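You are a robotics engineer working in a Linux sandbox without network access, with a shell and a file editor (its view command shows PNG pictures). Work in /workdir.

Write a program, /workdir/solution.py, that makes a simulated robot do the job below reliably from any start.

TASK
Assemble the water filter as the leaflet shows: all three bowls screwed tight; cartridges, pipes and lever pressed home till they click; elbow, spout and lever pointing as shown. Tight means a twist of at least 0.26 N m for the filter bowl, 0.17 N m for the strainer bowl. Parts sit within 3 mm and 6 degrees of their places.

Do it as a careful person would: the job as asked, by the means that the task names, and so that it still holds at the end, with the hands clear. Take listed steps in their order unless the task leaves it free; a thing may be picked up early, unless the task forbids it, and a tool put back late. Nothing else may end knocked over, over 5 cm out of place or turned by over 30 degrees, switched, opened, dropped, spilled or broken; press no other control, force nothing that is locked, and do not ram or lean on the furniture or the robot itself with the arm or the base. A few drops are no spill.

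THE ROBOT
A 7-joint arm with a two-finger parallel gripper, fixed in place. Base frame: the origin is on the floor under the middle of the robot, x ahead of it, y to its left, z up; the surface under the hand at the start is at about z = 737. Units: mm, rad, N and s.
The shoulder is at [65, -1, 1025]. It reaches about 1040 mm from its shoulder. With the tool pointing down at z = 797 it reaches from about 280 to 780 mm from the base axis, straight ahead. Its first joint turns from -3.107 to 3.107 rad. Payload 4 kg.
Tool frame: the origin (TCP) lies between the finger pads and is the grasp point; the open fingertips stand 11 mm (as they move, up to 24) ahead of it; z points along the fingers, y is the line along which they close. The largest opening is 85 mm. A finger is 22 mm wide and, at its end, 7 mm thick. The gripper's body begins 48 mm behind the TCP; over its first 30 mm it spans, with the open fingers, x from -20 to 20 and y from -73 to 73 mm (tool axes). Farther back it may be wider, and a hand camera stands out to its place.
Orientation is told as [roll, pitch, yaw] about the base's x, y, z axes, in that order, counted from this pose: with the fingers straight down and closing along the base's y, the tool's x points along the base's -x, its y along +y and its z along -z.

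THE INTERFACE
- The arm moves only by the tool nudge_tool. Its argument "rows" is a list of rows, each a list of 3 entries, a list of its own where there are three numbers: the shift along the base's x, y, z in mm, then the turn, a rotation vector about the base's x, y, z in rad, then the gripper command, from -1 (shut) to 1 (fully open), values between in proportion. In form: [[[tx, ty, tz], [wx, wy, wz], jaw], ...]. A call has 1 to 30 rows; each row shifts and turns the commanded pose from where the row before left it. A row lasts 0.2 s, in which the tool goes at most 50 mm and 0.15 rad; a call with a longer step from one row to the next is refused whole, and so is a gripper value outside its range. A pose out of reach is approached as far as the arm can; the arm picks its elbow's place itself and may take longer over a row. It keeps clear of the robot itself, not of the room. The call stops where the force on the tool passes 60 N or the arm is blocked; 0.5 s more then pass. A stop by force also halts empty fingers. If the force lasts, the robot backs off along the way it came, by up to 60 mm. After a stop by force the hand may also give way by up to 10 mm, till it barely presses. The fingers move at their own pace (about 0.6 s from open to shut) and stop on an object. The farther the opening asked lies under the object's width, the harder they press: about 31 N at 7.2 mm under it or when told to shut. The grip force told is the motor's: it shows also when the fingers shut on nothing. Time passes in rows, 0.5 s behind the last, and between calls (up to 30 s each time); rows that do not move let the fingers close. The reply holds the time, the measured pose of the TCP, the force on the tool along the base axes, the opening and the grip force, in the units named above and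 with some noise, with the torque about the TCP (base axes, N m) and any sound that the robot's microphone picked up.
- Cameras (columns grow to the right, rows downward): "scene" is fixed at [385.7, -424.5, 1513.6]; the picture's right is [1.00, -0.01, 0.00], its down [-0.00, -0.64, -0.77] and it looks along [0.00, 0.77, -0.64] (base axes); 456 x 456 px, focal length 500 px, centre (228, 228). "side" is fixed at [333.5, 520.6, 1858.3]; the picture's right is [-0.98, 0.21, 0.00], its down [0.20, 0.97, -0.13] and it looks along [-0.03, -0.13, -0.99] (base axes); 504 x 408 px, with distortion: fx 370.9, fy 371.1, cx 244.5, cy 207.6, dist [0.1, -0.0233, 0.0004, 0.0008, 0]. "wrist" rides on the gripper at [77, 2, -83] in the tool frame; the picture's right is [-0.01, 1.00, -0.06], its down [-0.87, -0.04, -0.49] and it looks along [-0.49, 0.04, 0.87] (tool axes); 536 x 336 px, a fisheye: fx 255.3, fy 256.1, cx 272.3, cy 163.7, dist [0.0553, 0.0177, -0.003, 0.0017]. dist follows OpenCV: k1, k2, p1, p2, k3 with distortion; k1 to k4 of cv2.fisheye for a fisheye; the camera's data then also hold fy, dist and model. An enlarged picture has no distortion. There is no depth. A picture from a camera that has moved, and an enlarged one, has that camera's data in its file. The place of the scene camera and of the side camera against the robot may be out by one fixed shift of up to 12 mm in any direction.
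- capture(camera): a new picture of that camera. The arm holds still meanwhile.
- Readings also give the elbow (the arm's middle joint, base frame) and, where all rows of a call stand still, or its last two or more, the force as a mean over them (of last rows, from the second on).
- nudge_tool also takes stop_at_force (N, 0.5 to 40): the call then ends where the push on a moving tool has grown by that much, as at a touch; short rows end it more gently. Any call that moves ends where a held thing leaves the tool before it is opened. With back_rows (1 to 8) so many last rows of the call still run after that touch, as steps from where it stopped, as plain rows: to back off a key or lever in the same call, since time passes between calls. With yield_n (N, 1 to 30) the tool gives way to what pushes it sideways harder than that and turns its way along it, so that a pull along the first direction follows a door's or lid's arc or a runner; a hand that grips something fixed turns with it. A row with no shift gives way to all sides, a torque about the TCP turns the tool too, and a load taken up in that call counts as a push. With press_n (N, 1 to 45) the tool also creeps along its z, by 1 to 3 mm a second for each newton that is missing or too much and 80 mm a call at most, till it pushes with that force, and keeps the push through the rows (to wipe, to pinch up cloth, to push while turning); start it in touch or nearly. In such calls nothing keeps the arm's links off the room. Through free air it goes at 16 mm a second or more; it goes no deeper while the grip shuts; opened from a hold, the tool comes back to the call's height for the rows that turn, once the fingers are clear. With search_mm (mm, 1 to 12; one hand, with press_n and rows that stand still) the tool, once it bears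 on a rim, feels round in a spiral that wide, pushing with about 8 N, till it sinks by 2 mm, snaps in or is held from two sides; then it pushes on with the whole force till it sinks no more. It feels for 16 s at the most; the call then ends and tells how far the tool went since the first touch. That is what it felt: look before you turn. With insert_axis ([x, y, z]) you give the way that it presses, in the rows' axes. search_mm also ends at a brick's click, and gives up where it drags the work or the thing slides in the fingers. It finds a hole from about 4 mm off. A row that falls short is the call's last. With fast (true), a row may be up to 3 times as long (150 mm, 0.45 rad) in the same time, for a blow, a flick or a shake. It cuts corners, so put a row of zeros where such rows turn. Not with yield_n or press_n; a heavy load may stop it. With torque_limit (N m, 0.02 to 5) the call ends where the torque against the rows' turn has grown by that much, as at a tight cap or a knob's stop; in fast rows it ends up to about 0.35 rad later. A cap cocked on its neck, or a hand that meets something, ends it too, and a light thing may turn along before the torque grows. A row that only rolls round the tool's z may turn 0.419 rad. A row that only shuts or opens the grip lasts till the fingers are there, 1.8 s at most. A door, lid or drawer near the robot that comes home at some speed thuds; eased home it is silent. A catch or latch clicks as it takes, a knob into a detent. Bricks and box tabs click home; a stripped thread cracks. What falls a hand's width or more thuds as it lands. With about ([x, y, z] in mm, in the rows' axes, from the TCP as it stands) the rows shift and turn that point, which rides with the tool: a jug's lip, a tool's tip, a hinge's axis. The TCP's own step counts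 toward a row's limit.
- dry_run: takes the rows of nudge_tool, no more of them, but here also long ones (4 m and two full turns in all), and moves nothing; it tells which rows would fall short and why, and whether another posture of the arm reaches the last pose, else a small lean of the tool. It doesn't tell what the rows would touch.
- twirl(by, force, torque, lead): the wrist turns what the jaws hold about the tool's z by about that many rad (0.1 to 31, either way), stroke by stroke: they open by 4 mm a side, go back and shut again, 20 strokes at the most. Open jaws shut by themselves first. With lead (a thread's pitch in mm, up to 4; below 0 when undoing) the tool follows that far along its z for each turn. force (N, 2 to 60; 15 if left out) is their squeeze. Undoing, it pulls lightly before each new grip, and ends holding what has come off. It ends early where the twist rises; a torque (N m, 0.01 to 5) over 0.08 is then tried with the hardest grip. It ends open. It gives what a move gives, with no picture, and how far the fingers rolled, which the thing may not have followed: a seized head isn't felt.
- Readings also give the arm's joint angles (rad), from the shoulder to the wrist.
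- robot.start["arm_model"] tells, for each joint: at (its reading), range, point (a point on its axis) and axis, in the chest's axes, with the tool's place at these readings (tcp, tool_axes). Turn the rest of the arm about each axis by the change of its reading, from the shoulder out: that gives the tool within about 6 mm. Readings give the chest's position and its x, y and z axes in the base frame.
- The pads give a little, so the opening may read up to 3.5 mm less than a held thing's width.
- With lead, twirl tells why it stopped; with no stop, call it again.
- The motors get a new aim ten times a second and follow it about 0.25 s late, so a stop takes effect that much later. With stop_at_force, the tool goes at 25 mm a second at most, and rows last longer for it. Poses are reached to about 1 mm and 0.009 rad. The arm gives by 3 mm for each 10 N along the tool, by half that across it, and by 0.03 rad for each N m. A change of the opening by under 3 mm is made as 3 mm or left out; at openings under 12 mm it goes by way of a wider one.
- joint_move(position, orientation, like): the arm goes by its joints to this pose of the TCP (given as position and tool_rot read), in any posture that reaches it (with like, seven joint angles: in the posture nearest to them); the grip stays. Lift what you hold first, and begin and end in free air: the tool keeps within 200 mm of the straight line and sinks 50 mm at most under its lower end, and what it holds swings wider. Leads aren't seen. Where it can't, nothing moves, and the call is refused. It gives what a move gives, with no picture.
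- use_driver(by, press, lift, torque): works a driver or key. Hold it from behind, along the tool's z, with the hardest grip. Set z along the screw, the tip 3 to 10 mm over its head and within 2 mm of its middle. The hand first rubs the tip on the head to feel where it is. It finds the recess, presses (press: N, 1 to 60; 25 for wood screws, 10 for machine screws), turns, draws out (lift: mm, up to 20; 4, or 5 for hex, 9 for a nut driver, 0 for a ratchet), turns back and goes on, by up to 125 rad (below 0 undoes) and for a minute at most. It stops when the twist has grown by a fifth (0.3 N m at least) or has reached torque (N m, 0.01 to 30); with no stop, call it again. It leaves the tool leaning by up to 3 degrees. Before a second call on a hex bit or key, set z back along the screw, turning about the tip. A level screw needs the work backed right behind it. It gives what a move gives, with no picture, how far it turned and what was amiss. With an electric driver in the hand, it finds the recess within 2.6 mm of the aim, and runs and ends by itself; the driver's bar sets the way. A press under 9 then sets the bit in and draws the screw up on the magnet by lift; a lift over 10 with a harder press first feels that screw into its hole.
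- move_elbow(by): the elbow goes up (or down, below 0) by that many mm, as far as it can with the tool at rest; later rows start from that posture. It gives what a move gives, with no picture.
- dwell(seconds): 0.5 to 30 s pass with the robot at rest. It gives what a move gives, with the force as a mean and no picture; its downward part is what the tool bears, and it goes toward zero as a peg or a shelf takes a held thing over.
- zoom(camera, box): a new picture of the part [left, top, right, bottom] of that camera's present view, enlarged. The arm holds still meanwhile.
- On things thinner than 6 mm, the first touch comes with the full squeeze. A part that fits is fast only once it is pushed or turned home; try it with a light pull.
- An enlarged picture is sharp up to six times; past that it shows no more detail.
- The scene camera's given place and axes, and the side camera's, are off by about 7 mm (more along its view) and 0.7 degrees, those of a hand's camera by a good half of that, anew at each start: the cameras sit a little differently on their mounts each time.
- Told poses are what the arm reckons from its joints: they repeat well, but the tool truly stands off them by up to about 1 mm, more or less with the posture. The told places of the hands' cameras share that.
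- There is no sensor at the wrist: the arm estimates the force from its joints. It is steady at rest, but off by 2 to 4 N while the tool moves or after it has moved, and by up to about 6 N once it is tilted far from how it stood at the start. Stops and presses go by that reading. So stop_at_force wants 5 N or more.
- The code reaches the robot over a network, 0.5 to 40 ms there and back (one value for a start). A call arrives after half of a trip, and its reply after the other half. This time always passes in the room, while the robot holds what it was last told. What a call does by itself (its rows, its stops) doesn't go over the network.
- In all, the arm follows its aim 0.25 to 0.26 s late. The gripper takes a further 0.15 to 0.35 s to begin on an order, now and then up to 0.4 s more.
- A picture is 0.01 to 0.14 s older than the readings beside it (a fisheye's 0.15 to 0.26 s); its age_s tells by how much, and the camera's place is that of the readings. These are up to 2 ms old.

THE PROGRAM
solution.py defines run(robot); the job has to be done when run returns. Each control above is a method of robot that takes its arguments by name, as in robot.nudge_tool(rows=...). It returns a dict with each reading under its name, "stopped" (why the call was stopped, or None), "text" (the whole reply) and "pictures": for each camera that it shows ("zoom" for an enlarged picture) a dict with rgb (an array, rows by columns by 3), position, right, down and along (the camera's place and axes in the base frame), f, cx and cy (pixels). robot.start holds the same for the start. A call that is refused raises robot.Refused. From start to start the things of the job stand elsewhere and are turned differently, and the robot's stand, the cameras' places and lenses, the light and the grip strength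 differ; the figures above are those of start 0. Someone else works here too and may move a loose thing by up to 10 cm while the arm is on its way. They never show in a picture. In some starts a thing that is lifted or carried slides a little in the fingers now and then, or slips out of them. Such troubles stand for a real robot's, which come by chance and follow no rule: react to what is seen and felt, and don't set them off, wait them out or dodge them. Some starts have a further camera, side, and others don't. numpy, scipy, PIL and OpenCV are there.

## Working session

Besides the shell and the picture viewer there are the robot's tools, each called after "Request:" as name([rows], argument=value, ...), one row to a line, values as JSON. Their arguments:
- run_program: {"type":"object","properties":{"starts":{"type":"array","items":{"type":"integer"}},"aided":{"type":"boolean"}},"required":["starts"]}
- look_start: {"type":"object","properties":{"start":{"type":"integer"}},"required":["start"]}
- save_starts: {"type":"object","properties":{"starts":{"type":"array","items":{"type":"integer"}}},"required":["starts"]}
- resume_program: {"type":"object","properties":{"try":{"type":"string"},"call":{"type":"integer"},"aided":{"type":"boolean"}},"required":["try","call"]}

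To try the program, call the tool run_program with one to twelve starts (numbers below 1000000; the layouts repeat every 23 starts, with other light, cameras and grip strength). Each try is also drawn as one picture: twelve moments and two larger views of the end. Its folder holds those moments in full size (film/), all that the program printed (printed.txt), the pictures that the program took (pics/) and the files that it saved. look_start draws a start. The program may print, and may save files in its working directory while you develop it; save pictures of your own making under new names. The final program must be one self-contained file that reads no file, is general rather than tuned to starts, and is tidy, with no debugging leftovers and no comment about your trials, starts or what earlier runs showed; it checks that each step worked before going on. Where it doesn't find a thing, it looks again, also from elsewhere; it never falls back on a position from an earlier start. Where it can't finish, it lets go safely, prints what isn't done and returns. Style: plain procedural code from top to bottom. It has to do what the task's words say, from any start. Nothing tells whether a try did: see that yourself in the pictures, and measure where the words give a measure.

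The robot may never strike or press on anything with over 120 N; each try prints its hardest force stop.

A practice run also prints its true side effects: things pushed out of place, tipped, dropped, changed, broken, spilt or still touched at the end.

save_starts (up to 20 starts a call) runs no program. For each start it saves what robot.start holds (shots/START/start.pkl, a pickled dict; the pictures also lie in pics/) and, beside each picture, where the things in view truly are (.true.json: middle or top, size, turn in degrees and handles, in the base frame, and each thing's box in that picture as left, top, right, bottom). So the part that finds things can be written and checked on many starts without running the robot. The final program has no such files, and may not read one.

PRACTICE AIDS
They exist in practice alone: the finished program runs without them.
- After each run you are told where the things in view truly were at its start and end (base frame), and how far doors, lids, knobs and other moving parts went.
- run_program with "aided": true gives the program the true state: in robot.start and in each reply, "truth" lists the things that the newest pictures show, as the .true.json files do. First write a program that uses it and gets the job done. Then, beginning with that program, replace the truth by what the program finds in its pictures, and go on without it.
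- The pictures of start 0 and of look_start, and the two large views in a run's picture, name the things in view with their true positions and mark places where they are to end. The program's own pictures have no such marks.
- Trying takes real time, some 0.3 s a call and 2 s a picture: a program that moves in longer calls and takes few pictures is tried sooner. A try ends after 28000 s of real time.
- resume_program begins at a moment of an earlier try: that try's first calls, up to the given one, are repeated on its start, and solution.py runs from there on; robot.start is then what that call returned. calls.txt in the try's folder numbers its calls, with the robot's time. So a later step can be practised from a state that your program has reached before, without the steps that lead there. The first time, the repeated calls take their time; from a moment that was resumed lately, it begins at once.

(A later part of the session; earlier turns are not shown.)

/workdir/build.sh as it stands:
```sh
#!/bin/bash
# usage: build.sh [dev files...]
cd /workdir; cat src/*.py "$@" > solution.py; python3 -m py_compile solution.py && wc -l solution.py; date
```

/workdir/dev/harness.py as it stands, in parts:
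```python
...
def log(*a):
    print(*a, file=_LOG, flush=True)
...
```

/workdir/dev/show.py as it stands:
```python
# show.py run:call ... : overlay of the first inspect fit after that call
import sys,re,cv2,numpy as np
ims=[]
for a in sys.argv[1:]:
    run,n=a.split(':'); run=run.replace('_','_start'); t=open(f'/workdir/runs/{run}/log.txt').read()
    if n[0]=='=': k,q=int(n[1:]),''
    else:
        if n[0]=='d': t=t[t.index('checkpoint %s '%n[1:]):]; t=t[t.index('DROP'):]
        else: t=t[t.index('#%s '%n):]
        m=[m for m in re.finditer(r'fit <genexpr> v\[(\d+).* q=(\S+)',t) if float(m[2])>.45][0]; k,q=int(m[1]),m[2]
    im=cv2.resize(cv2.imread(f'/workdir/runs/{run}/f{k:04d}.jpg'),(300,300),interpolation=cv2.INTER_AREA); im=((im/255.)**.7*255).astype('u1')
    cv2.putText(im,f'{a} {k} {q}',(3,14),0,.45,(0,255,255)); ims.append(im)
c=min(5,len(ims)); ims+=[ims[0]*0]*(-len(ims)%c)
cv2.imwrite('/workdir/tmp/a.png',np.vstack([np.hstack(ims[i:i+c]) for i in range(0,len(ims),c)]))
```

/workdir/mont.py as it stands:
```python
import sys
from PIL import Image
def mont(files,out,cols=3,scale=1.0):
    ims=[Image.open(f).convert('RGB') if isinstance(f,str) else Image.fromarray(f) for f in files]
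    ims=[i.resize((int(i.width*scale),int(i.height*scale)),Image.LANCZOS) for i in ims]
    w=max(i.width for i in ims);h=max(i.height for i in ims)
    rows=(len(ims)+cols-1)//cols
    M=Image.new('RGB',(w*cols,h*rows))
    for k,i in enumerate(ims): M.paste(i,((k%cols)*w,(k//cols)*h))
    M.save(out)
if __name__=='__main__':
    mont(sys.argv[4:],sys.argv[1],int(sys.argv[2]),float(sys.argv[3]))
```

View /workdir/tmp/a.png

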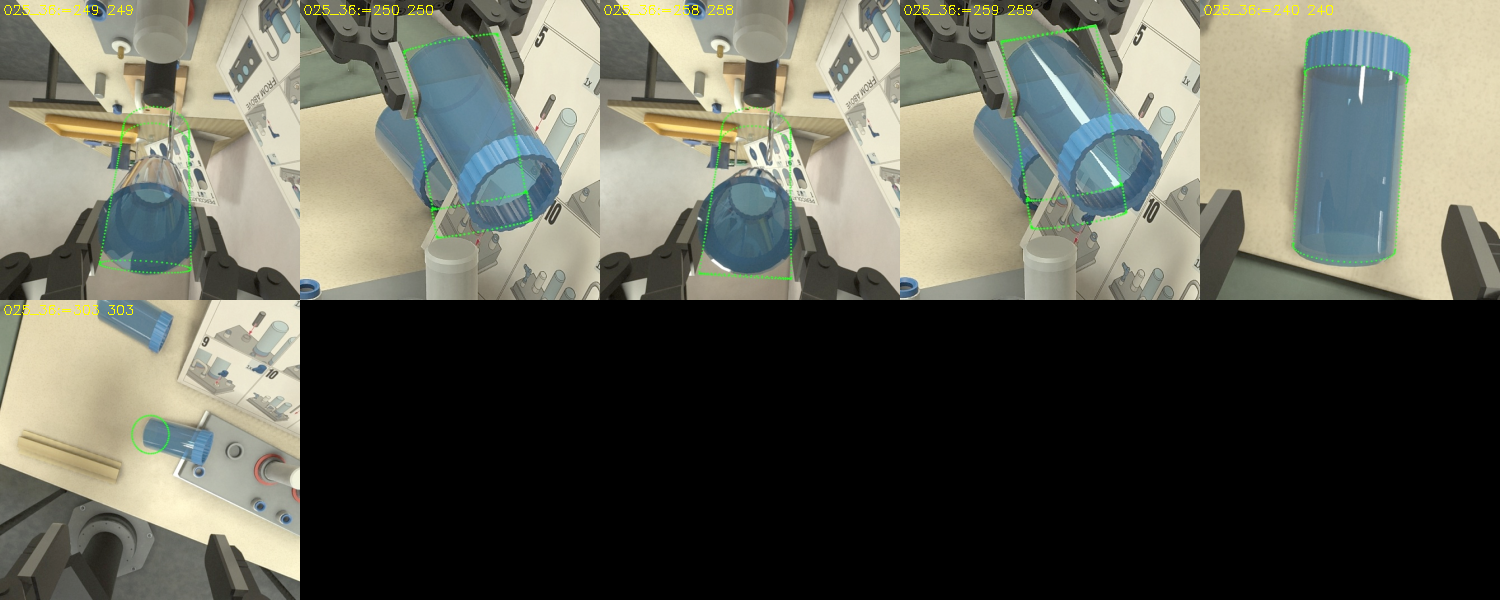

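```bash
cd /workdir && awk '/#238 /,/#253 /' runs/025_start36/log.txt | cut -c1-330; sed -n 240,252p runs/025_start36/calls.txt | cut -c1-300; cat dev/lib.py | head -60; cat resume.sh
```

```text
   #238 joint n=0 dq=0.05 dp=[-0.5  0.1 -0.7] t=476 p=[305.4, 563.1, 834.9] F=[0.9, 0.3, 0.9] M=[-0.13, -0.01, -0.04] w=73.2 g=0.0 q3=0.05 q7=-2.12  (0.6s)
   #239 dwell n=0 {'seconds': 0.5} t=477 p=[305.6, 563.5, 835.6] F=[0.73, 0.37, 0.76] M=[-0.11, -0.07, -0.11] w=73.2 g=0.0 q3=0.05 q7=-2.12  (0.5s)
   #240 zoom 
  fit reach_for v[240] q=0.83 d=[ 0.4 -0.2  0. ] rot=[-0.0, -0.0, -0.0]
   #241 nudge n=5 {'stop_at_force': 9} t=480 p=[306.3, 562.6, 775.8] F=[-0.8, 0.6, 1.5] M=[-0.02, -0.16, -0.08] w=73.2 g=0.1 q3=0.03 q7=-2.18  (1.5s)
   #242 nudge n=3  t=482 p=[306.0, 562.8, 776.3] F=[-0.54, 0.9, 1.37] M=[-0.24, 0.08, -0.19] w=51.3 g=64.9 q3=0.04 q7=-2.18  (1.5s)
   #243 nudge n=6 {'stop_at_force': 12} t=485 p=[305.6, 563.0, 835.5] F=[-0.5, -0.3, -1.1] M=[0.18, -0.09, 0.01] w=51.3 g=65.5 q3=0.04 q7=-2.13  (2.2s)
   #244 joint n=0 dq=0.04 dp=[0.5 0.1 0.3] t=492 p=[269.9, 480.5, 895.7] F=[-1.9, 0.7, 0.0] M=[-0.27, -0.22, -0.12] w=51.3 g=64.8 q3=0.04 q7=-2.21  (5.4s)
   REFUSED joint_move it found no way there; nothing moved
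   #245 nudge n=6  t=494 p=[371.3, 436.0, 923.1] F=[-0.4, 0.3, -0.4] M=[-0.11, -0.15, -0.1] w=51.3 g=64.6 q3=-0.09 q7=-1.38  (1.7s)
   #246 joint n=0 dq=0.02 dp=[ 0.   0.3 -0.2] t=502 p=[585.5, 244.1, 1026.2] F=[-0.6, 2.1, 0.1] M=[-0.28, 0.02, -0.29] w=51.3 g=64.4 q3=-0.02 q7=1.06  (7.4s)
   #247 joint n=0 dq=0.02 dp=[ 0.5  0.8 -0.5] t=503 p=[585.9, 244.8, 976.2] F=[1.0, 1.1, 1.8] M=[0.01, 0.22, -0.46] w=51.3 g=64.5 q3=-0.02 q7=0.96  (1.2s)
   #248 dwell n=0 {'seconds': 0.5} t=504 p=[585.9, 244.6, 976.7] F=[1.0, 1.09, 1.84] M=[0.03, 0.22, -0.44] w=51.3 g=65.0 q3=-0.02 q7=0.96  (0.9s)
   #249 zoom 
   #250 zoom 
  fit see_in_hand v[249, 250] q=0.32 d=[ 0.1  0.3 -0.1] rot=[0.0, -0.0, -0.0]
  fit see_in_hand v[249, 250] q=0.45 d=[ 14.6 -18.9   7. ] rot=[-0.38, -0.3, -0.0]
   #251 zoom 
   #252 zoom 
  fit track_manifold v[251, 252] q=0.80 d=[ 0.7 -0.   0. ] rot=[-0.0, -0.0, 0.0]
   #253 nudge n=2 {'stop_at_force': 9} t=507 p=[585.4, 244.1, 960.2] F=[1.2, 1.7, 1.1] M=[-0.08, 0.09, -0.22] w=51.3 g=64.5 q3=-0.02 q7=0.93  (2.1s)
240 476.9 s zoom
241 479.8 s nudge_tool
242 482.1 s nudge_tool
243 485.0 s nudge_tool
244 492.1 s joint_move
245 493.8 s nudge_tool
246 501.7 s joint_move
247 502.7 s joint_move
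248 503.7 s dwell
249 503.7 s zoom
250 503.8 s zoom
251 504.6 s zoom
252 504.6 s zoom
import glob,os,pickle,sys,time,json
exec(''.join(open(f).read() for f in sorted(glob.glob('/workdir/src/*.py'))))
from PIL import Image
sys.path.insert(0,'/workdir')
from mont import mont
np.set_printoptions(precision=2,suppress=True,linewidth=170)
def loadv(f):
    d=pickle.load(open(f,'rb')); d['rgb']=cv2.imdecode(d['rgb'],1); d['file']=f; d.setdefault('arm',[]); d['play']=1.2 if d.get('camera')=='scene' else .25; return Record(**d)
def V(run,*ns): return [loadv(f'/workdir/runs/{run}/v{n:04d}.pkl') for n in ns]
def J(run,name):
    job=Record(**pickle.load(open(f'/workdir/runs/{run}/c_{name}.pkl','rb'))[1]); job.kinds=kit_shapes(job.scale)
    for p in job.parts.values(): p.kind=job.kinds[p.name.rstrip(' 12')]; p.blanks=[]; set_pose(job,p,p.pose)
    return job
def views(run,tag=None):
    vs=[loadv(f) for f in sorted(glob.glob(f'/workdir/runs/{run}/v*.pkl'))]
    return [v for v in vs if tag is None or v.tag==tag or (isinstance(tag,tuple) and v.tag in tag)]
def label(im,t):
    im=im.copy(); cv2.putText(im,str(t),(4,16),0,.55,(255,255,0),1); return im
def cached(run):
    job=pickle.load(open('/workdir/tmp/cache.pkl','rb'))[run]; vs=views(run)
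    for v in vs: v.pose=v.told@job.correction
    return job,vs
RUNS=sorted((os.path.basename(d) for d in glob.glob('/workdir/runs/008*')),key=lambda s:int(s.split('start')[1])%23)
def ortho(v,P,lo,hi,res,step,gamma=.7):
    g=np.stack(np.meshgrid(np.arange(lo[0],hi[0],res),np.arange(hi[1],lo[1],-res),[0.]),-1)[:,:,0]
    im=sample(v.rgb,project(v,carry(P,g))); im=((im/255.)**gamma*255).astype('u1')
    for x in np.arange(np.ceil(lo[0]/step)*step,hi[0],step):
        for y in np.arange(np.ceil(lo[1]/step)*step,hi[1],step): cv2.circle(im,(int(round((x-lo[0])/res)),int(round((hi[1]-y)/res))),1,(255,255,0),-1)
        cv2.putText(im,'%d'%x,(int((x-lo[0])/res)-8,10),0,.33,(255,255,255))
    for y in np.arange(np.ceil(lo[1]/step)*step,hi[1],step): cv2.putText(im,'%d'%y,(0,int((hi[1]-y)/res)+3),0,.33,(255,255,255))
    return im
def room_others(job):
    L,w=job.leaflet; s=job.scale
    foot=pose(L[:3,3],frame(Z,L[:3,0]))
    return [box(L,[-.505*w,0,-3],[.505*w,.73*w,0]),box(foot,[-.505*w,0,0],[.505*w,.459*w,8]),box(job.manifold,np.array([-160,-66,0])*s,np.array([160,66,33])*s)]
def draw(v,kind,where,im=None,col=(0,255,0)):
    im=v.rgb.copy() if im is None else im
    for p in project(v,carry(where,outline(kind,where,v.pose[:3,3])[0])): cv2.circle(im,(int(p[0]*8),int(p[1]*8)),6,col,-1,cv2.LINE_AA,3)
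    return im
def crop(v,im,point,half,size=300):
    c=project(v,point); h=half/pixel_size(v,point); k=size/2/h
    return cv2.warpAffine(im,np.array([[k,0,size/2-k*c[0]],[0,k,size/2-k*c[1]]]),(size,size))
def fits(run):
    f=open(f'/workdir/runs/{run}/fits.pkl','rb'); out=[]
    while True:
        try: out.append(pickle.load(f))
        except EOFError: return out
#!/bin/bash
# usage: resume.sh run checkpoint devfiles... ; embeds the job state, prints the call number
cd /workdir; python3 - "$1" "$2" <<'P'
import os,sys,pickle,zlib,base64
b=open(f'runs/{sys.argv[1]}/c_{sys.argv[2]}.pkl','rb').read(); print('call',pickle.loads(b)[0])
open('tmp/state.py','w').write('STATE = %r\nCOUNT = %s\n'%(base64.b64encode(zlib.compress(b)),os.environ.get('N',12)))
P
shift; shift; ./build.sh dev/harness.py tmp/state.py "$@"
```

```bash
cd /workdir && ls runs/025_start36 | grep -v -E "^(f|v|c_|p_)[0-9]*" ; ls runs/025_start36/film* | head -20; cat dev/harness.py; cat dev/full.py
```

```text
calls.txt
log.txt
pics
printed.txt
solution.py
runs/025_start36/film.png

runs/025_start36/film:
00_0s.png
01_45s.png
02_146s.png
03_214s.png
04_303s.png
05_426s.png
06_598s.png
07_837s.png
08_1178s.png
09_1386s.png
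10_1671s.png
11_1949s.png
# ---- development harness
import pickle, time
np.set_printoptions(precision=2, suppress=True, linewidth=170)
_LOG = open('log.txt', 'w')
_N = [0, 0]; _FITS = open('fits.pkl', 'wb')
TRUTH = {}
def log(*a):
    print(*a, file=_LOG, flush=True)
_enlarge = enlarge
def enlarge(job, camera, middle, half):
    v = _enlarge(job, camera, middle, half)
    v.n = _N[0]
    d = dict(vars(v)); d['rgb'] = cv2.imencode('.png', v.rgb)[1]; d['camera'] = camera; d['truth'] = TRUTH.get('last')
    d['tag'] = '/'.join(f.name for f in traceback.extract_stack()[-5:-2])
    pickle.dump(d, open('v%04d.pkl' % _N[0], 'wb'))
    return v
class Spy:
    def __init__(s, robot):
        s.r = robot; s.start = robot.start; s.Refused = robot.Refused
    def __getattr__(s, name):
        def call(**kw):
            t = time.time()
            try:
                r = getattr(s.r, name)(**kw)
            except s.Refused as e:
                log('   REFUSED', name, e); raise
            _N[0] += 1
            TRUTH['last'] = r.get('truth')
            o = {k: v for k, v in kw.items() if k not in ('rows', 'camera', 'box')}
            if name == 'joint_move': o = 'dq=%.2f dp=%s' % (np.abs(np.array(kw['like']) - r['joint angles']).max(), (np.array(r['position']) - kw['position']).round(1))
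            if 'position' in r:
                known = ('stops so far', 'clock', 'position', 'tool_rot', 'wrist_force', 'moment', 'width', 'gripper_force', 'joint angles', 'elbow', 'chest', 'joints allow', 'mean force')
                extra = [l for l in r['text'].split('\n') if not l.startswith(known)]
                log('   #%d %s n=%d %s t=%.0f p=%s F=%s M=%s w=%s g=%s q3=%.2f q7=%.2f %s (%.1fs)' % (_N[0], name[:5], len(kw.get('rows', [])), o or '', r['clock'], r['position'], r.get('mean force', r['wrist_force']), r['moment'], r['width'], r['gripper_force'], r['joint angles'][2], r['joint angles'][6], extra or '', time.time() - t))
            else:
                log('   #%d %s %s' % (_N[0], name, r['text'] if name != 'zoom' else ''))
            return r
        return call
import sys, base64, zlib, traceback
def _fitter(fn):
    def fit(views, kind, guess, *a, **k):
        w, q = fn(views, kind, guess, *a, **k)
        f = sys._getframe(1); who = f.f_code.co_name
        g = guess if isinstance(guess, np.ndarray) else guess[0]
        if who not in ('search', 'fit_among') and not (who == 'recheck' and q > 0.5):
            log('  fit %s%s v%s q=%.2f d=%s rot=%s' % (who, ' ' + f.f_locals['part'].name if who == 'recheck' else '', [v.n for v in views], q, (carry(w, kind.middle) - carry(g, kind.middle)).round(1), difference(g, w)[1].round(2).tolist()))
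            pickle.dump((who, [v.n for v in views], guess if isinstance(guess, np.ndarray) else guess[0], w, q), _FITS); _FITS.flush()
            for v in views:
                if q < getattr(v, 'best', 0): continue
                v.best = q; im = v.rgb[..., ::-1].copy()
                for p in project(v, carry(w, outline(kind, w, v.pose[:3, 3])[0])): cv2.circle(im, tuple(int(c) for c in np.clip(p * 8, -9e4, 9e4)), 8, (0, 255, 0), -1, cv2.LINE_AA, 3)
                cv2.imwrite('f%04d.jpg' % v.n, im)
        return w, q
    return fit
fit_pose, fit_among = _fitter(fit_pose), _fitter(fit_among)
def _traced(fn):
    def call(job, *a, **k):
        r = fn(job, *a, **k); n = fn.__name__; part = a[0] if a and hasattr(a[0], 'name') else None
        s = r if isinstance(r, (bool, np.bool_, type(None), str, float)) else 'ok'
        if n == 'plan_moves': s = [(round(float(m.cost), 1), 'tilt %.0f w %.0f' % (np.degrees(angle_between(m.grip.hold[:3, 2], -Z)), m.grip.width), m.final) for m in r[:1]]
        if n == 'examine' and part.pose is not None:
            w = inverse(job.manifold) @ part.pose; s = '%s off %s foot %.1f tilt %.1f yaw %.1f' % (r, (w[:2, 3] / job.scale - a[1].place).round(1), w[2, 3] / job.scale, np.degrees(angle_between(w[:3, 2], Z)), np.degrees(bearing(w[:3, 0])))
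        if n == 'clear_sweep': s = '%.2f' % r[1]
        if n == 'put_on_seat' and job.held: s = '%s foot %s' % (r, ((inverse(job.manifold) @ held_pose(job))[:3, 3] / job.scale - [*a[0].place, 0]).round(1))
        if not (n in _QUIET and s is not None and s): log('>', n, part.name if part else '', s, '@%d' % _N[0])
        return r
    return call
_QUIET = ('travel', 'look_at', 'hover', 'inspect', 'reach_for', 'locate', 'grasp', 'see_in_hand', 'track_manifold', 'find_manifold', 'measure_manifold')
for _n in _QUIET + ('plan_moves', 'examine', 'put_on_seat', 'lay_down', 'refind_manifold', 'give_up_for_lost', 'screw_tight', 'point_and_press', 'push_from_above', 'make_room', 'press', 'clear_sweep'):
    if _n in globals(): globals()[_n] = _traced(globals()[_n])
def checkpoint(job, name):
    d = {k: v for k, v in vars(job).items() if k not in ('robot', 'reply')}
    d['lenses'] = {k: dict(c, rgb=np.zeros(c['rgb'].shape, 'u1')) for k, c in d['lenses'].items()}
    open('c_%s.pkl' % name, 'wb').write(pickle.dumps((_N[0], d))); log('== checkpoint', name, _N[0], 'real %.0f' % (time.time() - _T0))
_T0 = time.time()
def resumed(robot):
    n, d = pickle.loads(zlib.decompress(base64.b64decode(STATE)))
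    job = Record(**d); job.robot = Spy(robot); _N[0] = n
    job.kinds = kit_shapes(job.scale)
    for p in job.parts.values(): p.kind = job.kinds[p.name.rstrip(' 12')]; p.misses = 0
    rest(job)
    return job
def peek(job, name, near=None):
    if TRUTH.get('last') is None: return
    job.robot.capture(camera='scene')
    for t in TRUTH['last'] or []:
        if t['name'] in name and (near is None or np.linalg.norm(near - t['centre']) < 50): log('  TRUE', t['name'], (carry(inverse(job.manifold), t['centre']) / job.scale).round(1), 'foot %.1f' % ((t['foot_top_z'][0] - job.level) / job.scale), 'tilt', t['tilt'], 'yaw %.0f' % (t['yaw'] - np.degrees(bearing(job.manifold[:3, 0]))))
_begin, _do_step, _run = begin, do_step, run
def begin(robot): return _begin(Spy(robot))
def do_step(job, seat):
    k = [s is seat for s in STEPS].index(True); checkpoint(job, str(k)); m = job.manifold
    ok = _do_step(job, seat)
    d = difference(m, job.manifold)
    log('STEP', k, seat.kind, ok, 'manifold moved %.1f mm %.1f deg' % (np.linalg.norm(d[0]), np.degrees(d[1][2])))
    for p in job.parts.values():
        if p.seated and seat.kind in p.name and np.linalg.norm(p.pose[:2, 3] - seat_pose(job, seat, 0)[:2, 3]) < 40: peek(job, p.name, p.last)
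    return ok
if 'STATE' in globals():
    def run(robot):
        job = resumed(robot); k = sum(p.seated for p in job.parts.values())
        for seat in STEPS[k:k + COUNT]:
            if not do_step(job, seat): break
        stand_clear(job)
```

```bash
cd /workdir && cat > dev/jt.py <<'E'
import re,glob,sys,numpy as np
rows=[]
for d in sorted(glob.glob('runs/'+sys.argv[1]+'*')):
    last=None
    T={int(l.split()[0]):float(l.split()[1]) for l in open(d+'/calls.txt') if l[0].isdigit()}
    for l in open(d+'/log.txt'):
        m=re.match(r'\s+#(\d+) (\w+) .* p=(\[.*?\]) F=.* g=([\d.]+) q3=(\S+) q7=(\S+) .*\(([\d.]+)s\)',l)
        if not m: continue
        n=int(m[1]); p=np.array(eval(m[3])); q7=float(m[6])
        if m[2]=='joint' and last is not None:
            rows.append((d[-2:],n,np.linalg.norm(p-last[0]),abs(q7-last[1]),T[n]-T[n-1],float(m[7]),float(m[4])))
        last=(p,q7)
short=[r for r in rows if r[2]<130 and r[3]<0.3]
print(len(rows),len(short)); a=np.array([r[2:] for r in short])
print(np.percentile(a[:,2],[5,50,90,99,100]),np.percentile(a[:,3],[5,50,90,99,100]))
for r in sorted(short,key=lambda r:-r[5])[:25]: print('%s #%d d=%.0f dq7=%.2f sim=%.1f real=%.1f g=%.0f'%r)
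E
python dev/jt.py 025
```

```text
1926 502
[ 1.     1.8    7.19  17.196 19.1  ] [ 0.5    1.     4.8   10.699 13.1  ]
39 #491 d=120 dq7=0.17 sim=19.0 real=13.1 g=38
43 #481 d=121 dq7=0.04 sim=16.4 real=12.3 g=31
32 #636 d=81 dq7=0.00 sim=18.8 real=11.9 g=39
35 #434 d=94 dq7=0.01 sim=19.1 real=11.9 g=92
31 #437 d=51 dq7=0.03 sim=15.7 real=11.5 g=38
33 #485 d=65 dq7=0.01 sim=15.8 real=10.7 g=55
33 #676 d=120 dq7=0.13 sim=17.2 real=10.6 g=64
32 #191 d=120 dq7=0.18 sim=12.5 real=10.5 g=34
35 #584 d=73 dq7=0.01 sim=19.0 real=10.0 g=74
34 #594 d=86 dq7=0.01 sim=16.8 real=9.9 g=53
32 #442 d=85 dq7=0.01 sim=17.8 real=9.8 g=32
33 #223 d=109 dq7=0.08 sim=13.2 real=9.5 g=54
38 #430 d=51 dq7=0.01 sim=13.6 real=9.5 g=39
34 #347 d=120 dq7=0.18 sim=12.7 real=9.2 g=53
31 #204 d=108 dq7=0.05 sim=12.6 real=9.0 g=48
39 #237 d=109 dq7=0.09 sim=11.5 real=8.9 g=32
39 #701 d=121 dq7=0.08 sim=12.8 real=8.9 g=38
43 #613 d=122 dq7=0.01 sim=13.1 real=8.9 g=24
38 #315 d=49 dq7=0.05 sim=12.5 real=8.6 g=39
34 #654 d=124 dq7=0.00 sim=12.0 real=8.4 g=53
37 #637 d=66 dq7=0.01 sim=11.3 real=8.1 g=65
34 #461 d=39 dq7=0.01 sim=15.5 real=7.9 g=52
37 #690 d=108 dq7=0.01 sim=12.1 real=7.8 g=63
32 #600 d=119 dq7=0.00 sim=13.0 real=7.7 g=33
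39 #743 d=103 dq7=0.00 sim=11.7 real=7.4 g=31
```

```bash
cd /workdir && for x in 39:491 31:437 33:485 34:461 38:315 35:584; do s=${x%:*}; n=${x#*:}; grep -B2 -A1 "#$n " runs/025_start$s/log.txt | cut -c1-190; echo; done; cat > dev/jt2.py <<'E'
exec(open('dev/jt.py').read().split("short=")[0])
a=np.array([r[2:] for r in rows])
for held in (0,1):
  for lo,hi in ((0,60),(60,130),(130,250),(250,400),(400,900)):
    b=a[(a[:,0]>=lo)&(a[:,0]<hi)&((a[:,4]>5)==held)&(a[:,1]<0.5)]
    if len(b): print(held,lo,hi,len(b),np.percentile(b[:,3],[10,50,75,90,100]))
E
python dev/jt2.py 025
```

```text
   #489 nudge n=3  t=1103 p=[183.1, 531.1, 773.6] F=[0.31, 2.03, -0.88] M=[-0.19, -0.08, -0.05] w=37.1 g=37.4 q3=0.05 q7=-2.12  (1.4s)
   #490 nudge n=6 {'stop_at_force': 12} t=1106 p=[183.3, 531.8, 833.6] F=[-0.7, 1.2, -1.7] M=[-0.19, -0.23, -0.05] w=37.1 g=37.4 q3=0.03 q7=-2.04  (2.3s)
   #491 joint n=0 dq=0.00 dp=[-0.   0.1  0.4] t=1125 p=[182.7, 531.9, 953.7] F=[-0.5, 2.3, -0.7] M=[-0.1, -0.09, -0.03] w=37.1 g=38.2 q3=-0.00 q7=-1.87  (13.1s)
   #492 joint n=0 dq=0.02 dp=[ 0.1 -0.  -0.1] t=1131 p=[557.0, 185.7, 1052.5] F=[-1.1, 2.0, -0.9] M=[-0.09, -0.03, -0.17] w=37.1 g=37.3 q3=-0.02 q7=-0.72  (6.1s)

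   #435 nudge n=3  t=923 p=[838.3, 171.3, 780.7] F=[0.73, 1.76, 1.22] M=[-0.13, 0.32, -0.06] w=38.8 g=37.6 q3=-0.04 q7=1.48  (1.2s)
   #436 nudge n=6 {'stop_at_force': 12} t=926 p=[823.4, 172.4, 838.4] F=[-0.2, 1.6, -1.3] M=[0.05, -0.12, -0.08] w=38.8 g=37.9 q3=-0.04 q7=1.46  (2.7s)
   #437 joint n=0 dq=0.04 dp=[ 0.2 -0.2  0.8] t=942 p=[823.6, 172.1, 889.7] F=[0.3, 0.7, -0.2] M=[0.17, 0.21, -0.04] w=38.8 g=38.2 q3=-0.04 q7=1.43  (11.5s)
   #438 joint n=0 dq=0.00 dp=[-0.2  0.2  0.3] t=944 p=[715.9, 148.3, 999.2] F=[0.3, 0.6, 0.7] M=[0.05, 0.12, -0.02] w=38.8 g=38.3 q3=0.00 q7=1.48  (1.7s)

   #483 nudge n=3  t=1046 p=[521.0, 5.4, 758.2] F=[-1.0, 2.15, 2.37] M=[-0.02, 0.29, -0.11] w=36.8 g=54.9 q3=-0.07 q7=-2.76  (1.2s)
   #484 nudge n=7 {'stop_at_force': 12} t=1049 p=[520.6, 5.3, 818.6] F=[0.3, 1.6, 2.2] M=[-0.14, 0.38, -0.32] w=36.8 g=54.5 q3=-0.11 q7=-2.87  (2.7s)
   #485 joint n=0 dq=0.01 dp=[0.5 0.4 0.5] t=1065 p=[543.2, -9.6, 877.5] F=[-1.0, 1.6, 0.0] M=[-0.02, -0.21, -0.26] w=36.8 g=55.1 q3=-0.12 q7=-2.86  (10.7s)
   REFUSED joint_move it found no way there; nothing moved

   #459 nudge n=3  t=998 p=[698.1, -92.6, 760.0] F=[2.37, 1.82, 0.56] M=[-0.4, 0.44, -0.04] w=37.6 g=53.5 q3=-0.02 q7=-0.45  (1.2s)
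   #460 nudge n=6 {'stop_at_force': 12} t=1001 p=[698.4, -93.1, 820.3] F=[2.2, 0.8, -1.6] M=[-0.18, 0.28, -0.1] w=37.6 g=52.4 q3=-0.02 q7=-0.47  (2.0s)
   #461 joint n=0 dq=0.03 dp=[-0.   0.3 -0.1] t=1016 p=[677.5, -88.1, 853.3] F=[2.5, 1.8, -0.6] M=[-0.38, 0.29, -0.04] w=37.6 g=52.1 q3=-0.02 q7=-0.48  (7.9s)
   #462 joint n=0 dq=0.01 dp=[-0.4 -0.1  0.2] t=1020 p=[408.1, 284.3, 992.3] F=[2.9, 3.1, -1.8] M=[-0.51, 0.41, -0.16] w=37.6 g=53.1 q3=0.00 q7=-1.46  (2.7s)

   #313 nudge n=3  t=663 p=[319.5, 530.5, 763.5] F=[-0.79, -1.42, 3.3] M=[0.28, -0.12, 0.19] w=55.9 g=38.9 q3=0.04 q7=-2.16  (1.3s)
   #314 nudge n=6 {'stop_at_force': 12} t=666 p=[319.8, 530.8, 823.1] F=[-1.0, -0.3, -2.3] M=[-0.14, -0.34, 0.0] w=55.9 g=39.3 q3=0.04 q7=-2.11  (2.4s)
   #315 joint n=0 dq=0.04 dp=[0.3 0.4 0.1] t=679 p=[319.6, 531.0, 872.4] F=[-0.3, -2.9, -0.6] M=[0.27, -0.15, 0.28] w=55.9 g=39.4 q3=0.04 q7=-2.06  (8.6s)
   #316 joint n=0 dq=0.02 dp=[ 0.3 -0.6  0.1] t=685 p=[581.1, 221.3, 1163.4] F=[0.0, 2.2, -3.1] M=[-0.3, 0.07, 0.03] w=55.9 g=39.2 q3=-0.02 q7=-1.00  (4.2s)

   #582 nudge n=3  t=1302 p=[529.2, 14.2, 775.1] F=[0.57, -0.36, -0.25] M=[0.05, 0.2, 0.29] w=43.2 g=73.9 q3=-0.09 q7=2.16  (1.0s)
   #583 nudge n=6 {'stop_at_force': 12} t=1305 p=[528.1, 15.0, 835.5] F=[0.1, -0.7, -1.2] M=[0.18, 0.42, 0.05] w=43.2 g=74.2 q3=-0.02 q7=2.04  (1.8s)
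   #584 joint n=0 dq=0.01 dp=[ 0.2 -0.1  0.2] t=1324 p=[551.2, 8.3, 904.9] F=[0.4, -0.8, -0.1] M=[0.04, 0.5, 0.27] w=43.2 g=74.0 q3=-0.03 q7=2.03  (10.0s)
   #585 joint n=0 dq=0.02 dp=[-0.1  0.1 -0.1] t=1328 p=[363.8, 332.0, 1007.6] F=[0.8, -0.7, -0.6] M=[0.1, 0.22, 0.08] w=43.2 g=74.4 q3=-0.02 q7=1.38  (2.6s)

0 0 60 295 [0.5 1.1 1.2 1.4 4.6]
0 60 130 187 [0.66 1.1  1.5  1.9  2.7 ]
0 130 250 79 [0.8  1.4  1.7  2.64 4.  ]
0 250 400 33 [1.12 1.7  1.9  2.16 6.6 ]
0 400 900 16 [1.6 2.1 2.1 2.3 2.5]
1 0 60 75 [ 0.7   1.    1.6   5.64 11.5 ]
1 60 130 117 [ 0.9   2.4   6.3   9.08 13.1 ]
1 130 250 47 [ 1.2   1.7   6.25  8.72 11.7 ]
1 250 400 11 [ 1.4   2.5   7.05 10.8  10.8 ]
1 400 900 2 [2.39  2.75  2.975 3.11  3.2  ]
```

```bash
cd /workdir && cat src/70_find.py; for r in runs/02[015]_start*; do grep -A1 "fit see_in_hand" $r/log.txt | grep "see_in_hand" | paste - - | sed -E 's/.*v(\[[0-9, ]*\]) q=([0-9.]*).* q=([0-9.]*) (.*)/\1 \2 \3 \4/' | awk -v r=$r '{n=NF; for(i=1;i<=n;i++) if ($i ~ /^0\.[0-9][0-9]$/) {a=$i; b=$(i+1); break}; if (a<0.6 && b<0.6) print r, $0}'; done | cut -c1-150
```

```text
# ---------------------------------------------------------------- finding parts

COLOURS = ("red", "blue", "wood", "dark", "pale", "grey")
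WAYS = 8  # edges are sorted into so many directions
ON_TABLE = (10, 10, 0.6, 0.008, 0.008, 0.3)  # how freely a part at rest may shift and turn in a fit


def outline(kind, where, eye):
    """The points of a part's edges that are seen from the eye, and their tangents, in the part's frame."""
    eye = carry(inverse(where), eye)
    middle, axis, radius = kind.flanks[:, :3], kind.flanks[:, 3:6], kind.flanks[:, 6:]
    aside = np.cross(axis, eye - middle)
    sine = np.minimum(radius / (np.linalg.norm(aside, axis=1, keepdims=True) + 1e-6), 1)
    near, aside = np.cross(unit(aside), axis) * sine, unit(aside) * np.sqrt(1 - sine ** 2)
    broadside = np.linalg.norm(np.cross(axis, unit(eye - middle)), axis=1) * np.sqrt(1 - sine[:, 0] ** 2)
    kept = np.arange(len(middle)) * 0.618 % 1 < 1.3 * broadside - 0.1
    edges = np.vstack([kind.edges] + [np.hstack([middle + radius * (near + side * aside), axis])[kept] for side in (-1, 1)])
    edges = edges[~blocked(kind.solids, eye, edges[:, :3], -0.45)]
    return edges[:, :3], edges[:, 3:]


def drawn(view, where, points, tangents):
    """The pixels of edge points, and the edges' normals in the picture."""
    pixels = project(view, carry(where, points))
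    return pixels, unit((project(view, carry(where, points + tangents)) - pixels)[:, ::-1] * [1, -1])


def seen_edges(view, kind, where, reach, others):
    """Points of a part's outline, where they are seen, the normals in mm a pixel, and how clear the edges are."""
    points, tangents = outline(kind, where, view.pose[:3, 3])
    world = carry(where, points)
    pixels, normals = drawn(view, where, points, tangents)
    size = pixel_size(view, world)
    offset, strength = nearest_edges(view, pixels, normals, np.clip(reach / size.mean(), 1.5, 40))
    shown = in_picture(view, pixels, 6) & ~hidden_by_hand(view, world) & ~blocked(others, view.pose[:3, 3], world, -1.0)
    found = points, pixels + normals * offset[:, None], normals * size[:, None], strength ** 2 / (strength ** 2 + 0.018 ** 2)
    return [column[shown] for column in found]


def fit_pose(views, kind, guess, freedom, others=(), about=None, reaches=(3.0, 2.0, 1.2, 0.8)):
    """Fits a part's outline to the views. Gives its pose and the share of the outline that is seen there.

    `freedom` tells how far the part may well be shifted along and turned about the axes of the frame `about`.
    Each view may also be off a little as a whole, by its `play`.
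    """
    about = pose(carry(guess, kind.middle)) if about is None else about
    within = inverse(about) @ guess

    def placed(x):
        return about @ pose(x[:3] * freedom[:3], turn(x[3:6] * freedom[3:])) @ within

    def as_seen(x):
        where = placed(x)
        return [(view, shifted(where, view.pose[:3, :2] @ off * view.play)) for view, off in zip(views, x[6:].reshape(-1, 2))]

    def misses(x):
        return np.concatenate([((project(view, carry(where, points)) - pixels) * normals).sum(1)
                               for (view, where), (points, pixels, normals, _) in zip(as_seen(x), seen)])

    x = np.zeros(6 + 2 * len(views))
    for reach in reaches:
        seen = [seen_edges(view, kind, where, reach, others) for view, where in as_seen(x)]
        clear = np.concatenate([edges[3] for edges in seen])
        if len(clear) < 12:
            return guess, 0.0
        grain = np.concatenate([np.linalg.norm(edges[2], axis=1) for edges in seen]) + 0.3
        slopes = (np.array([misses(x + step) for step in np.eye(len(x)) * 1e-3]) - misses(x)).T * 1e3
        for _ in range(3):
            left = misses(x)
            weight = clear * (0.6 / grain / (1 + (left / (0.4 * reach)) ** 2)) ** 2
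            x = x - np.linalg.solve(slopes.T * weight @ slopes + np.eye(len(x)), slopes.T @ (weight * left) + x)
    return placed(x), float((clear * np.exp(-0.5 * (misses(x) / grain) ** 2)).sum() / (len(clear) + 5))


def coarse_pixels(view, cell):
    return np.stack(np.meshgrid(np.arange(0, view.rgb.shape[1], cell), np.arange(0, view.rgb.shape[0], cell)), -1)


def edge_maps(view, cell):
    """Coarse maps of the picture's edges, one for each of the WAYS, with `cell` pixels to a cell."""
    image = tints(view)
    down, right = (slope / (image[..., :1] + 25) for slope in np.gradient(image, axis=(0, 1)))
    rises = [np.linalg.norm(right * np.cos(a) + down * np.sin(a), axis=2) for a in np.arange(WAYS) * np.pi / WAYS]
    rises = np.maximum(np.array(rises) - 1.5 * np.roll(rises, WAYS // 2, 0), 0) ** 2
    spread = np.ones((int(cell) * 2 + 1,) * 2)
    edges = [cv2.dilate((rise / (rise + 0.016 ** 2)).astype(np.float32), spread) for rise in rises]
    return np.array([sample(cv2.blur(edge - 0.5 * across, spread.shape), coarse_pixels(view, cell))
                     for edge, across in zip(edges, np.roll(edges, WAYS // 2, 0))])


def ways_of(normals):
    return np.round(np.arctan2(normals[:, 1], normals[:, 0]) * WAYS / np.pi).astype(int) % WAYS


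def fit_among(views, kind, poses, shifts, freedom, others=(), about=None):
    """As fit_pose, but starting from the first pose and from the likeliest of all the poses at all the shifts."""
    merit, count = np.zeros((len(poses), len(shifts))), np.full((len(poses), 1), 10)
    for view in views:
        cell = max(1.3 / pixel_size(view, carry(poses[0], kind.middle)), 1.0)
        maps = np.pad(edge_maps(view, cell), ((0, 0), (1, 1), (1, 1)), constant_values=0.15)
        for k, where in enumerate(poses):
            points, tangents = (column[::2] for column in outline(kind, where, view.pose[:3, 3]))
            world, (pixels, normals) = carry(where, points), drawn(view, where, points, tangents)
            shown = in_picture(view, pixels) & ~hidden_by_hand(view, world) & ~blocked(others, view.pose[:3, 3], world, -1.0)
            cells = np.round(project(view, world[shown] + shifts[:, None]) / cell) + 1
            cells = np.clip(cells, 0, np.array(maps.shape[:0:-1]) - 1).astype(int)
            merit[k] += maps[ways_of(normals[shown]), cells[..., 1], cells[..., 0]].sum(1)
            count[k] += shown.sum()
    guesses = [poses[0]]
    for k in np.argsort(-(merit / count).ravel())[:40]:
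        guess = shifted(poses[k // len(shifts)], shifts[k % len(shifts)])
        if len(guesses) < 7 and min(apart(kind, guess, other) for other in guesses) > 2.8:
            guesses.append(guess)
    fits = [fit_pose(views, kind, guess, freedom, others, about) for guess in guesses]
    return fits[int(np.argmax([share + 0.015 * (k == 0) for k, (_, share) in enumerate(fits)]))]


def apart(kind, one, other):
    """How far a part moves, at the most, from one pose to another."""
    points = np.array([kind.middle + Z * kind.size, kind.middle - Z * kind.size]) if kind.round else kind.balls[:, :3]
    return np.linalg.norm(carry(one, points) - carry(other, points), axis=1).max()


def cue_maps(job, view, others, cell):
    """The edge maps, and then maps of how well the picture shows each of the COLOURS."""
    image, grid = tints(view), coarse_pixels(view, cell)
    ground, coarse = on_level(view, grid, job.level + 5), sample(image, grid)
    hidden = hidden_by_hand(view, ground) | blocked(others, view.pose[:3, 3], ground, 2.0)
    hues = coarse[..., 1:] / (coarse[..., :1] + 12)
    bare = ~hidden & over_worktop(job, ground, 0)
    bare = bare if bare.sum() > 100 else np.ones_like(bare)
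    bare &= coarse[..., 0] >= np.median(coarse[bare, 0])
    light = coarse[..., 0] / np.median(coarse[bare, 0])
    red, yellow = np.moveaxis(hues - np.median(hues[bare], 0), -1, 0)
    plain = np.minimum(3 - np.abs(red) / 0.1, 4 - np.abs(yellow + 0.08) / 0.1)
    colours = np.clip([red / 0.2 - 1, -yellow / 0.25 - 1, np.minimum(light / 0.15 - 1.5, 1 + (red + yellow) / 0.2),
                       np.minimum(2.5 - light / 0.25, plain + 1), np.minimum(light / 0.15 - 1.8, plain), plain], 0, 1)
    maps = np.vstack([edge_maps(view, cell), colours]).astype(np.float32)
    maps[:, hidden] = 0.15
    return maps


def over_worktop(job, points, margin):
    flat = carry(inverse(job.worktop), points)[..., :2]
    return ((flat > job.extent[0] - margin) & (flat < job.extent[1] + margin)).all(-1)


def merits_round(view, maps, cell, kind, where, reach):
    """How well a part's outline and colour suit the maps when slid by up to `reach` cells; the maps are padded for that."""
    pixels, normals = drawn(view, where, *outline(kind, where, view.pose[:3, 3]))
    windows = np.lib.stride_tricks.sliding_window_view(maps, (2 * reach + 1,) * 2, (1, 2))

    def mean_at(layers, pixels):
        cells = np.clip(np.round(pixels / cell).astype(int) + reach + 1, 0, np.array(windows.shape[2:0:-1]) - 1)
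        return windows[layers, cells[:, 1], cells[:, 0]].mean(0)

    every = len(pixels) // 70 + 1
    colour = mean_at(WAYS + COLOURS.index(kind.colour), project(view, carry(where, kind.spots)))
    return mean_at(ways_of(normals[::every]), pixels[::every]) * (0.15 + 0.85 * colour)


def padded(maps, reach):
    return np.pad(maps, ((0, 0),) + ((2 * reach + 1,) * 2,) * 2, constant_values=0.15)


def match_near(view, maps, cell, kind, where, reach):
    """Slides a part's outline over the maps. Gives the best merit and the pose there."""
    merit, middle = merits_round(view, maps, cell, kind, where, reach), carry(where, kind.middle)
    best = np.array(np.unravel_index(merit.argmax(), merit.shape))[::-1] - reach
    return merit.max(), shifted(where, on_level(view, project(view, middle) + best * cell, middle[2]) - middle)


def fit_any_way(job, views, part):
    """As fit_pose, for a part that lies near its last place but may be turned any way, as on top of something."""
    kind, others = part.kind, screens_for(job, part.name)
    tilted = [turn(job.chance.normal(0, 0.18, 3)) @ turn(Z * yaw) @ lie[:3, :3]
              for lie in kind.rests for yaw in np.arange(0, 2 * np.pi, 0.025)]
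    poses = [pose(part.last, axes) @ pose(-kind.middle) for axes in (*tilted, *Rotation.random(900, 0).as_matrix())]
    rounds = ((kind.size / 13, 11, 30, 0.2), (kind.size / 20, 5, 12, 0.08), (max(kind.size / 45, 1.3), 4, 6, 0.0))
    for grain, reach, kept, spread in rounds:
        shifts = lattice(*[(-reach, reach + 1)] * 3) * grain
        merit = np.zeros((len(poses), len(shifts)), np.float32)
        for view in views:
            cell = grain / pixel_size(view, part.last)
            maps = padded(cue_maps(job, view, (), cell), 2 * reach)
            cells = np.round((project(view, part.last + shifts) - project(view, part.last)) / cell).astype(int)
            column, row = np.clip(cells + 2 * reach, 0, 4 * reach).T
            merit += [merits_round(view, maps, cell, kind, where, 2 * reach)[row, column] for where in poses]
        poses = np.array([shifted(where, shifts[k]) for where, k in zip(poses, merit.argmax(1))])
        sunk = np.maximum(-gaps_of(job, kind.balls, poses, (part.name,)) / grain - 1, 0)
        best = poses[np.argsort(0.05 * sunk - merit.max(1))[:kept]]
        poses = [turned_about(where, carry(where, kind.middle), vector)
                 for where in best for vector in job.chance.normal(0, spread, (16, 3))]
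    return max((fit_pose(views, kind, where, (3, 3, 3, 0.1, 0.1, 0.1), others) for where in best), key=lambda fit: fit[1])


def search(job, view, kind, rests, others):
    """The poses at which a part of this kind may be in the view, each with its merit, the best first."""
    middle = on_level(view, np.array(view.rgb.shape[1::-1]) / 2, job.level)
    grain = max(kind.size / 30, 1.5)
    cell, reach = grain / pixel_size(view, middle), int(42 / grain)
    maps = cue_maps(job, view, others, cell)
    promise = maps[:WAYS].max(0) * ndimage.maximum_filter(maps[WAYS + COLOURS.index(kind.colour)], 5) > 0.4
    wider, matches = padded(maps, reach), []
    for row, column in lattice((reach, maps.shape[1], 2 * reach), (reach, maps.shape[2], 2 * reach)).astype(int):
        if promise[row - reach:row + reach, column - reach:column + reach].sum() < 8:
            continue
        for lie in rests:
            place = on_level(view, np.array([column, row]) * cell, job.level + carry(lie, kind.middle)[2])
            if over_worktop(job, place, [170, 60]):
                count = 1 if kind.round and abs(lie[2, 2]) > 0.9 else int(2 * kind.size / grain)
                for yaw in np.arange(count) * 2 * np.pi / count:
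                    where = pose([*place[:2], job.level], turn(Z * yaw)) @ lie
                    matches.append(match_near(view, wider, cell, kind, where, reach))
    matches = [match for match in matches if over_worktop(job, carry(match[1], kind.middle), [120, 8])]
    found = []
    for merit, where in sorted(matches, key=lambda match: -match[0])[:60]:
        if len(found) < 6 and merit > 0.2 and all(apart(kind, where, other) > 14 for _, _, other in found):
            fitted, share = fit_pose([view], kind, where, ON_TABLE, others, reaches=(1.5 * grain, grain, 1.0))
            found.append((np.sqrt(merit * share), fitted, where))
    return [entry[:2] for entry in sorted(found, key=lambda entry: -entry[0])]


runs/020_start47 [606, 607] 0.51 0.56 d=[-16.6  -0.   13.8] rot=[0.0, 0.36, 0.0]
runs/020_start47 [615, 616] 0.56 0.56 d=[ 0.1 -0.1 -0.5] rot=[-0.01, -0.01, 0.0]
runs/020_start48 [806, 807] 0.42 0.52 d=[ 1.8 -4.6 -8.1] rot=[-0.06, -0.02, 0.0]
runs/020_start48 [810, 811] 0.42 0.55 d=[ -0.6 -11.6 -12.3] rot=[-0.01, 0.02, -0.24]
runs/020_start48 [814, 815] 0.47 0.53 d=[ 7.6 -9.3 -7.9] rot=[0.01, 0.01, 0.08]
runs/020_start48 [818, 819] 0.45 0.53 d=[ 7.5 -9.3  9.8] rot=[0.0, -0.01, 0.16]
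runs/020_start48 [824, 825] 0.35 0.48 d=[-23.4 -12.3  14.7] rot=[-0.12, 0.26, 0.02]
runs/020_start52 [737, 738] 0.37 0.55 d=[-0.7 -0.1  2.1] rot=[-0.06, -0.0, -0.15]
runs/021_start12 [180, 181] 0.30 0.30 d=[ 0.2 -0.1  0.3] rot=[0.01, -0.01, -0.0]
runs/021_start12 > see_in_hand  False @181	  fit see_in_hand v[210, 211] q=0.85 d=[0.2 0.1 0.5] rot=[-0.0, -0.0, -0.0]
runs/021_start18 [229, 230] 0.35 0.47 d=[ 3.   0.2 -4.8] rot=[0.0, 0.47, 0.01]
runs/021_start18 > see_in_hand  False @230	  fit see_in_hand v[301, 302] q=0.77 d=[ 0.6 -0.3 -0.2] rot=[-0.01, -0.01, 0.0]
runs/025_start36 [249, 250] 0.32 0.45 d=[ 14.6 -18.9   7. ] rot=[-0.38, -0.3, -0.0]
runs/025_start36 [258, 259] 0.34 0.41 d=[ 12.4 -15.9  10. ] rot=[-0.33, -0.26, -0.0]
runs/025_start36 [267, 268] 0.33 0.45 d=[-13.6  16.7   8.6] rot=[0.24, 0.21, 0.0]
runs/025_start36 [276, 277] 0.34 0.40 d=[-4.7  5.7 22.2] rot=[0.37, 0.3, 0.0]
runs/025_start36 [285, 286] 0.34 0.45 d=[-13.4  16.6   8.9] rot=[0.24, 0.21, 0.0]
runs/025_start36 [295, 296] 0.30 0.39 d=[-1.5  1.4 -5. ] rot=[0.27, 0.27, 0.0]
runs/025_start36 [734, 735] 0.51 0.52 d=[ 0.  -0.3  0.2] rot=[-0.01, -0.0, -0.0]
```

```bash
cd /workdir && python dev/show.py 020_47:=606 020_47:=607 020_47:=615 020_47:=616 020_48:=806 020_48:=807 020_48:=824 020_48:=825 020_52:=737 020_52:=738 025_36:=734 025_36:=735 021_12:=180 021_12:=181 2>&1 | tail -3; python dev/story.py 020 2>/dev/null | sed -E 's/T\([^)]*\) ?//g' | grep -E "==|!|lost|MOVED|FORCE|pressF|push|NOPLAN|FAIL|left|refind" | cut -c1-200; cat src/30_camera.py
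```

```text
== 020_start46
0 ok @54  P0.2 put E42.2/16 push E33.7/0
== 020_start47
1 ok @98  P0.3 put E35.8/8 push E34.3/1
3 ok @199  P1.1 put pressF E40.6/0 pressT push E32.6/0
== 020_start48
10 ok @658  P0.2 put pressF E40.3/0 pressT push E39.2/0
11 ok @726  P2.0 put! lay P5.7 put E34.6/0 pressT pp E33.2/0
== 020_start49
3 ok @178  P0.9 reach! g! P0.6 put pressT E32.3/0
== 020_start50
7 ok @414  p4.6 reach! g! P4.1 put E36.2/0 screwT E36.5/0 screwT E32.4/0
== 020_start51
3 ok @178  P0.8 reach! g! P1.0 put pressT E32.6/0
== 020_start52
3 ok @177  p2.2 #195left lost lay P0.7 put pressT E32.9/0
9 ok @577  p4.9 #596left lost lay P3.7 put! lay P4.0 put! lay P2.6 put E35.0/0 pressT pp E33.6/0
== 020_start53
== 020_start54
1 ok @98  P0.2 put E34.9/8 push E34.6/1
== 020_start55
11 ok @820  P0.1 put pressT E35.4/0 pressF push E35.0/1
== 020_start56
2 ok @139  P1.7 put pressF E41.4/0 pressT push E32.6/0
7 ok @460  P1.6 reach! g! P1.2 put E37.7/0 screwT E32.4/0
9 ok @630  p3.5 #645FORCE60 g! p4.1 g! iii p7.2 lay P2.1 put E35.1/0 pressT pp E32.8/0
== 020_start57
10 ok @610  P2.6 put E40.6/0 pp E40.7/0 pressT push E39.7/0
# ---------------------------------------------------------------- the cameras

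def camera_pose(picture):
    return pose(picture["position"], frame(picture["along"], picture["right"]))


def fisheye_pixel(lens, ray):
    angle = np.arctan2(np.hypot(ray[0], ray[1]), ray[2])
    bent = angle * np.polyval([*lens["dist"][::-1], 1.0], angle ** 2)
    return np.array([lens["cx"], lens["cy"]]) + bent * unit(ray[:2]) * [lens["f"], lens["fy"]]


def enlarge(job, camera, middle, half):
    """A view of the square round a pixel of a camera."""
    size = np.array(job.lenses[camera]["rgb"].shape[1::-1])
    half = np.clip(half, size.max() / 13, size.min() / 2.4)
    middle = np.clip(middle, half, size - half)
    square = [int(v) for v in np.round([*(middle - half), *(middle + half)])]
    picture = job.robot.zoom(camera=camera, box=square)["pictures"]["zoom"]
    told = camera_pose(picture)
    elbow, wrist = job.reply["elbow"], carry(job.tool, -job.arm.hand_length * Z)
    arm = [cylinder(job.arm.points[1], elbow, 50), cylinder(elbow, wrist, 48)] if camera == "scene" else []
    return Record(rgb=np.asarray(picture["rgb"], np.uint8), told=told, pose=told @ job.corrections[camera], f=picture["f"],
                  centre=np.array([picture["cx"], picture["cy"]]) - 0.5, tool=job.tool, opening=job.opening, arm=arm,
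                  play=1.2 * job.scene_aligned if camera == "scene" else 0.25)


def snap(job, point, radius):
    """The hand camera's view of a ball round a point, from where the hand is."""
    lens, ray = job.lenses["wrist"], carry(inverse(job.tool @ job.mount), point)
    return enlarge(job, "wrist", fisheye_pixel(lens, ray), lens["f"] * np.arctan2(radius, np.linalg.norm(ray)))


def snap_from_afar(job, point, radius):
    """The scene camera's view of a ball round a point."""
    lens = job.lenses["scene"]
    ray = carry(inverse(camera_pose(lens) @ job.corrections["scene"]), point)
    return enlarge(job, "scene", [lens["cx"], lens["cy"]] + lens["f"] * ray[:2] / ray[2], lens["f"] * radius / ray[2])


def second_view(job, point, radius):
    """A list with the scene camera's view of a point, or an empty one if that camera couldn't be aligned."""
    return [snap_from_afar(job, point, radius)] if job.scene_aligned else []


def project(view, points):
    local = (np.asarray(points) - view.pose[:3, 3]) @ view.pose[:3, :3]
    return view.centre + view.f * local[..., :2] / np.maximum(local[..., 2:], 1.0)


def rays(view, pixels):
    flat = (np.asarray(pixels, float) - view.centre) / view.f
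    return unit(np.concatenate([flat, np.ones_like(flat[..., :1])], -1) @ view.pose[:3, :3].T)


def on_level(view, pixels, level):
    ray = rays(view, pixels)
    return view.pose[:3, 3] + ray * (level - view.pose[2, 3]) / np.minimum(ray[..., 2:], -0.05)


def look_at(job, point, radius, distance, toward=Z, spin=None, screens=()):
    """Takes the camera to see a point, from as near to the direction `toward` as it can."""
    sight = frame([-0.24, 0, 0.97], X)
    leans = [(0.0, 0.0)] + [(lean, k * np.pi / 4) for lean in (0.2, 0.4, 0.65) for k in range(8)]
    poses, costs = [], []
    for lean, side in leans:
        back = frame(toward, X) @ turn(heading(side) * lean) @ Z
        hidden = blocked(screens, point + back * distance, point + ring_points(radius / 2, 0, 12)).mean()
        for extra in (0, 50, 120):
            for roll in np.arange(12) * np.pi / 6 if spin is None else spin + np.array([0, -0.3, 0.3]):
                axes = frame(-back, heading(roll)) @ sight.T
                poses.append(pose(point + back * (distance + extra) - axes @ job.mount[:3, 3], axes))
                costs.append(lean * 4 + extra / 60 + hidden * 6)
    poses = np.array(poses)
    joints, slack = joints_for(job.arm, poses)
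    costs = costs + np.abs(joints - job.joints).max(1) * 0.4 + np.maximum(0.6 - slack, 0) * 3
    usable = np.flatnonzero(slack > 0.1)
    usable = usable[travel_gaps(job, joints[usable]) > 25] if len(usable) else usable
    for k in usable[np.argsort(costs[usable])][:4]:
        if travel(job, poses[k]):
            rest(job)
            return snap(job, point, radius)
    return None


def begin(robot):
    """Everything that the program knows, as it stands at the start."""
    job = Record(robot=robot, arm=read_arm(robot.start), lenses=robot.start["pictures"], scene_aligned=False,
                 corrections={"wrist": np.eye(4), "scene": np.eye(4)}, jaw=1.0, clicks=0, held=None,
                 load=np.zeros((0, 4)), solids={}, level=737.0, scale=1.0, parts={}, chance=np.random.default_rng(0))
    note(job, robot.start)
    job.mount = inverse(job.tool) @ camera_pose(job.lenses["wrist"])
    rest(job)
    return job
```

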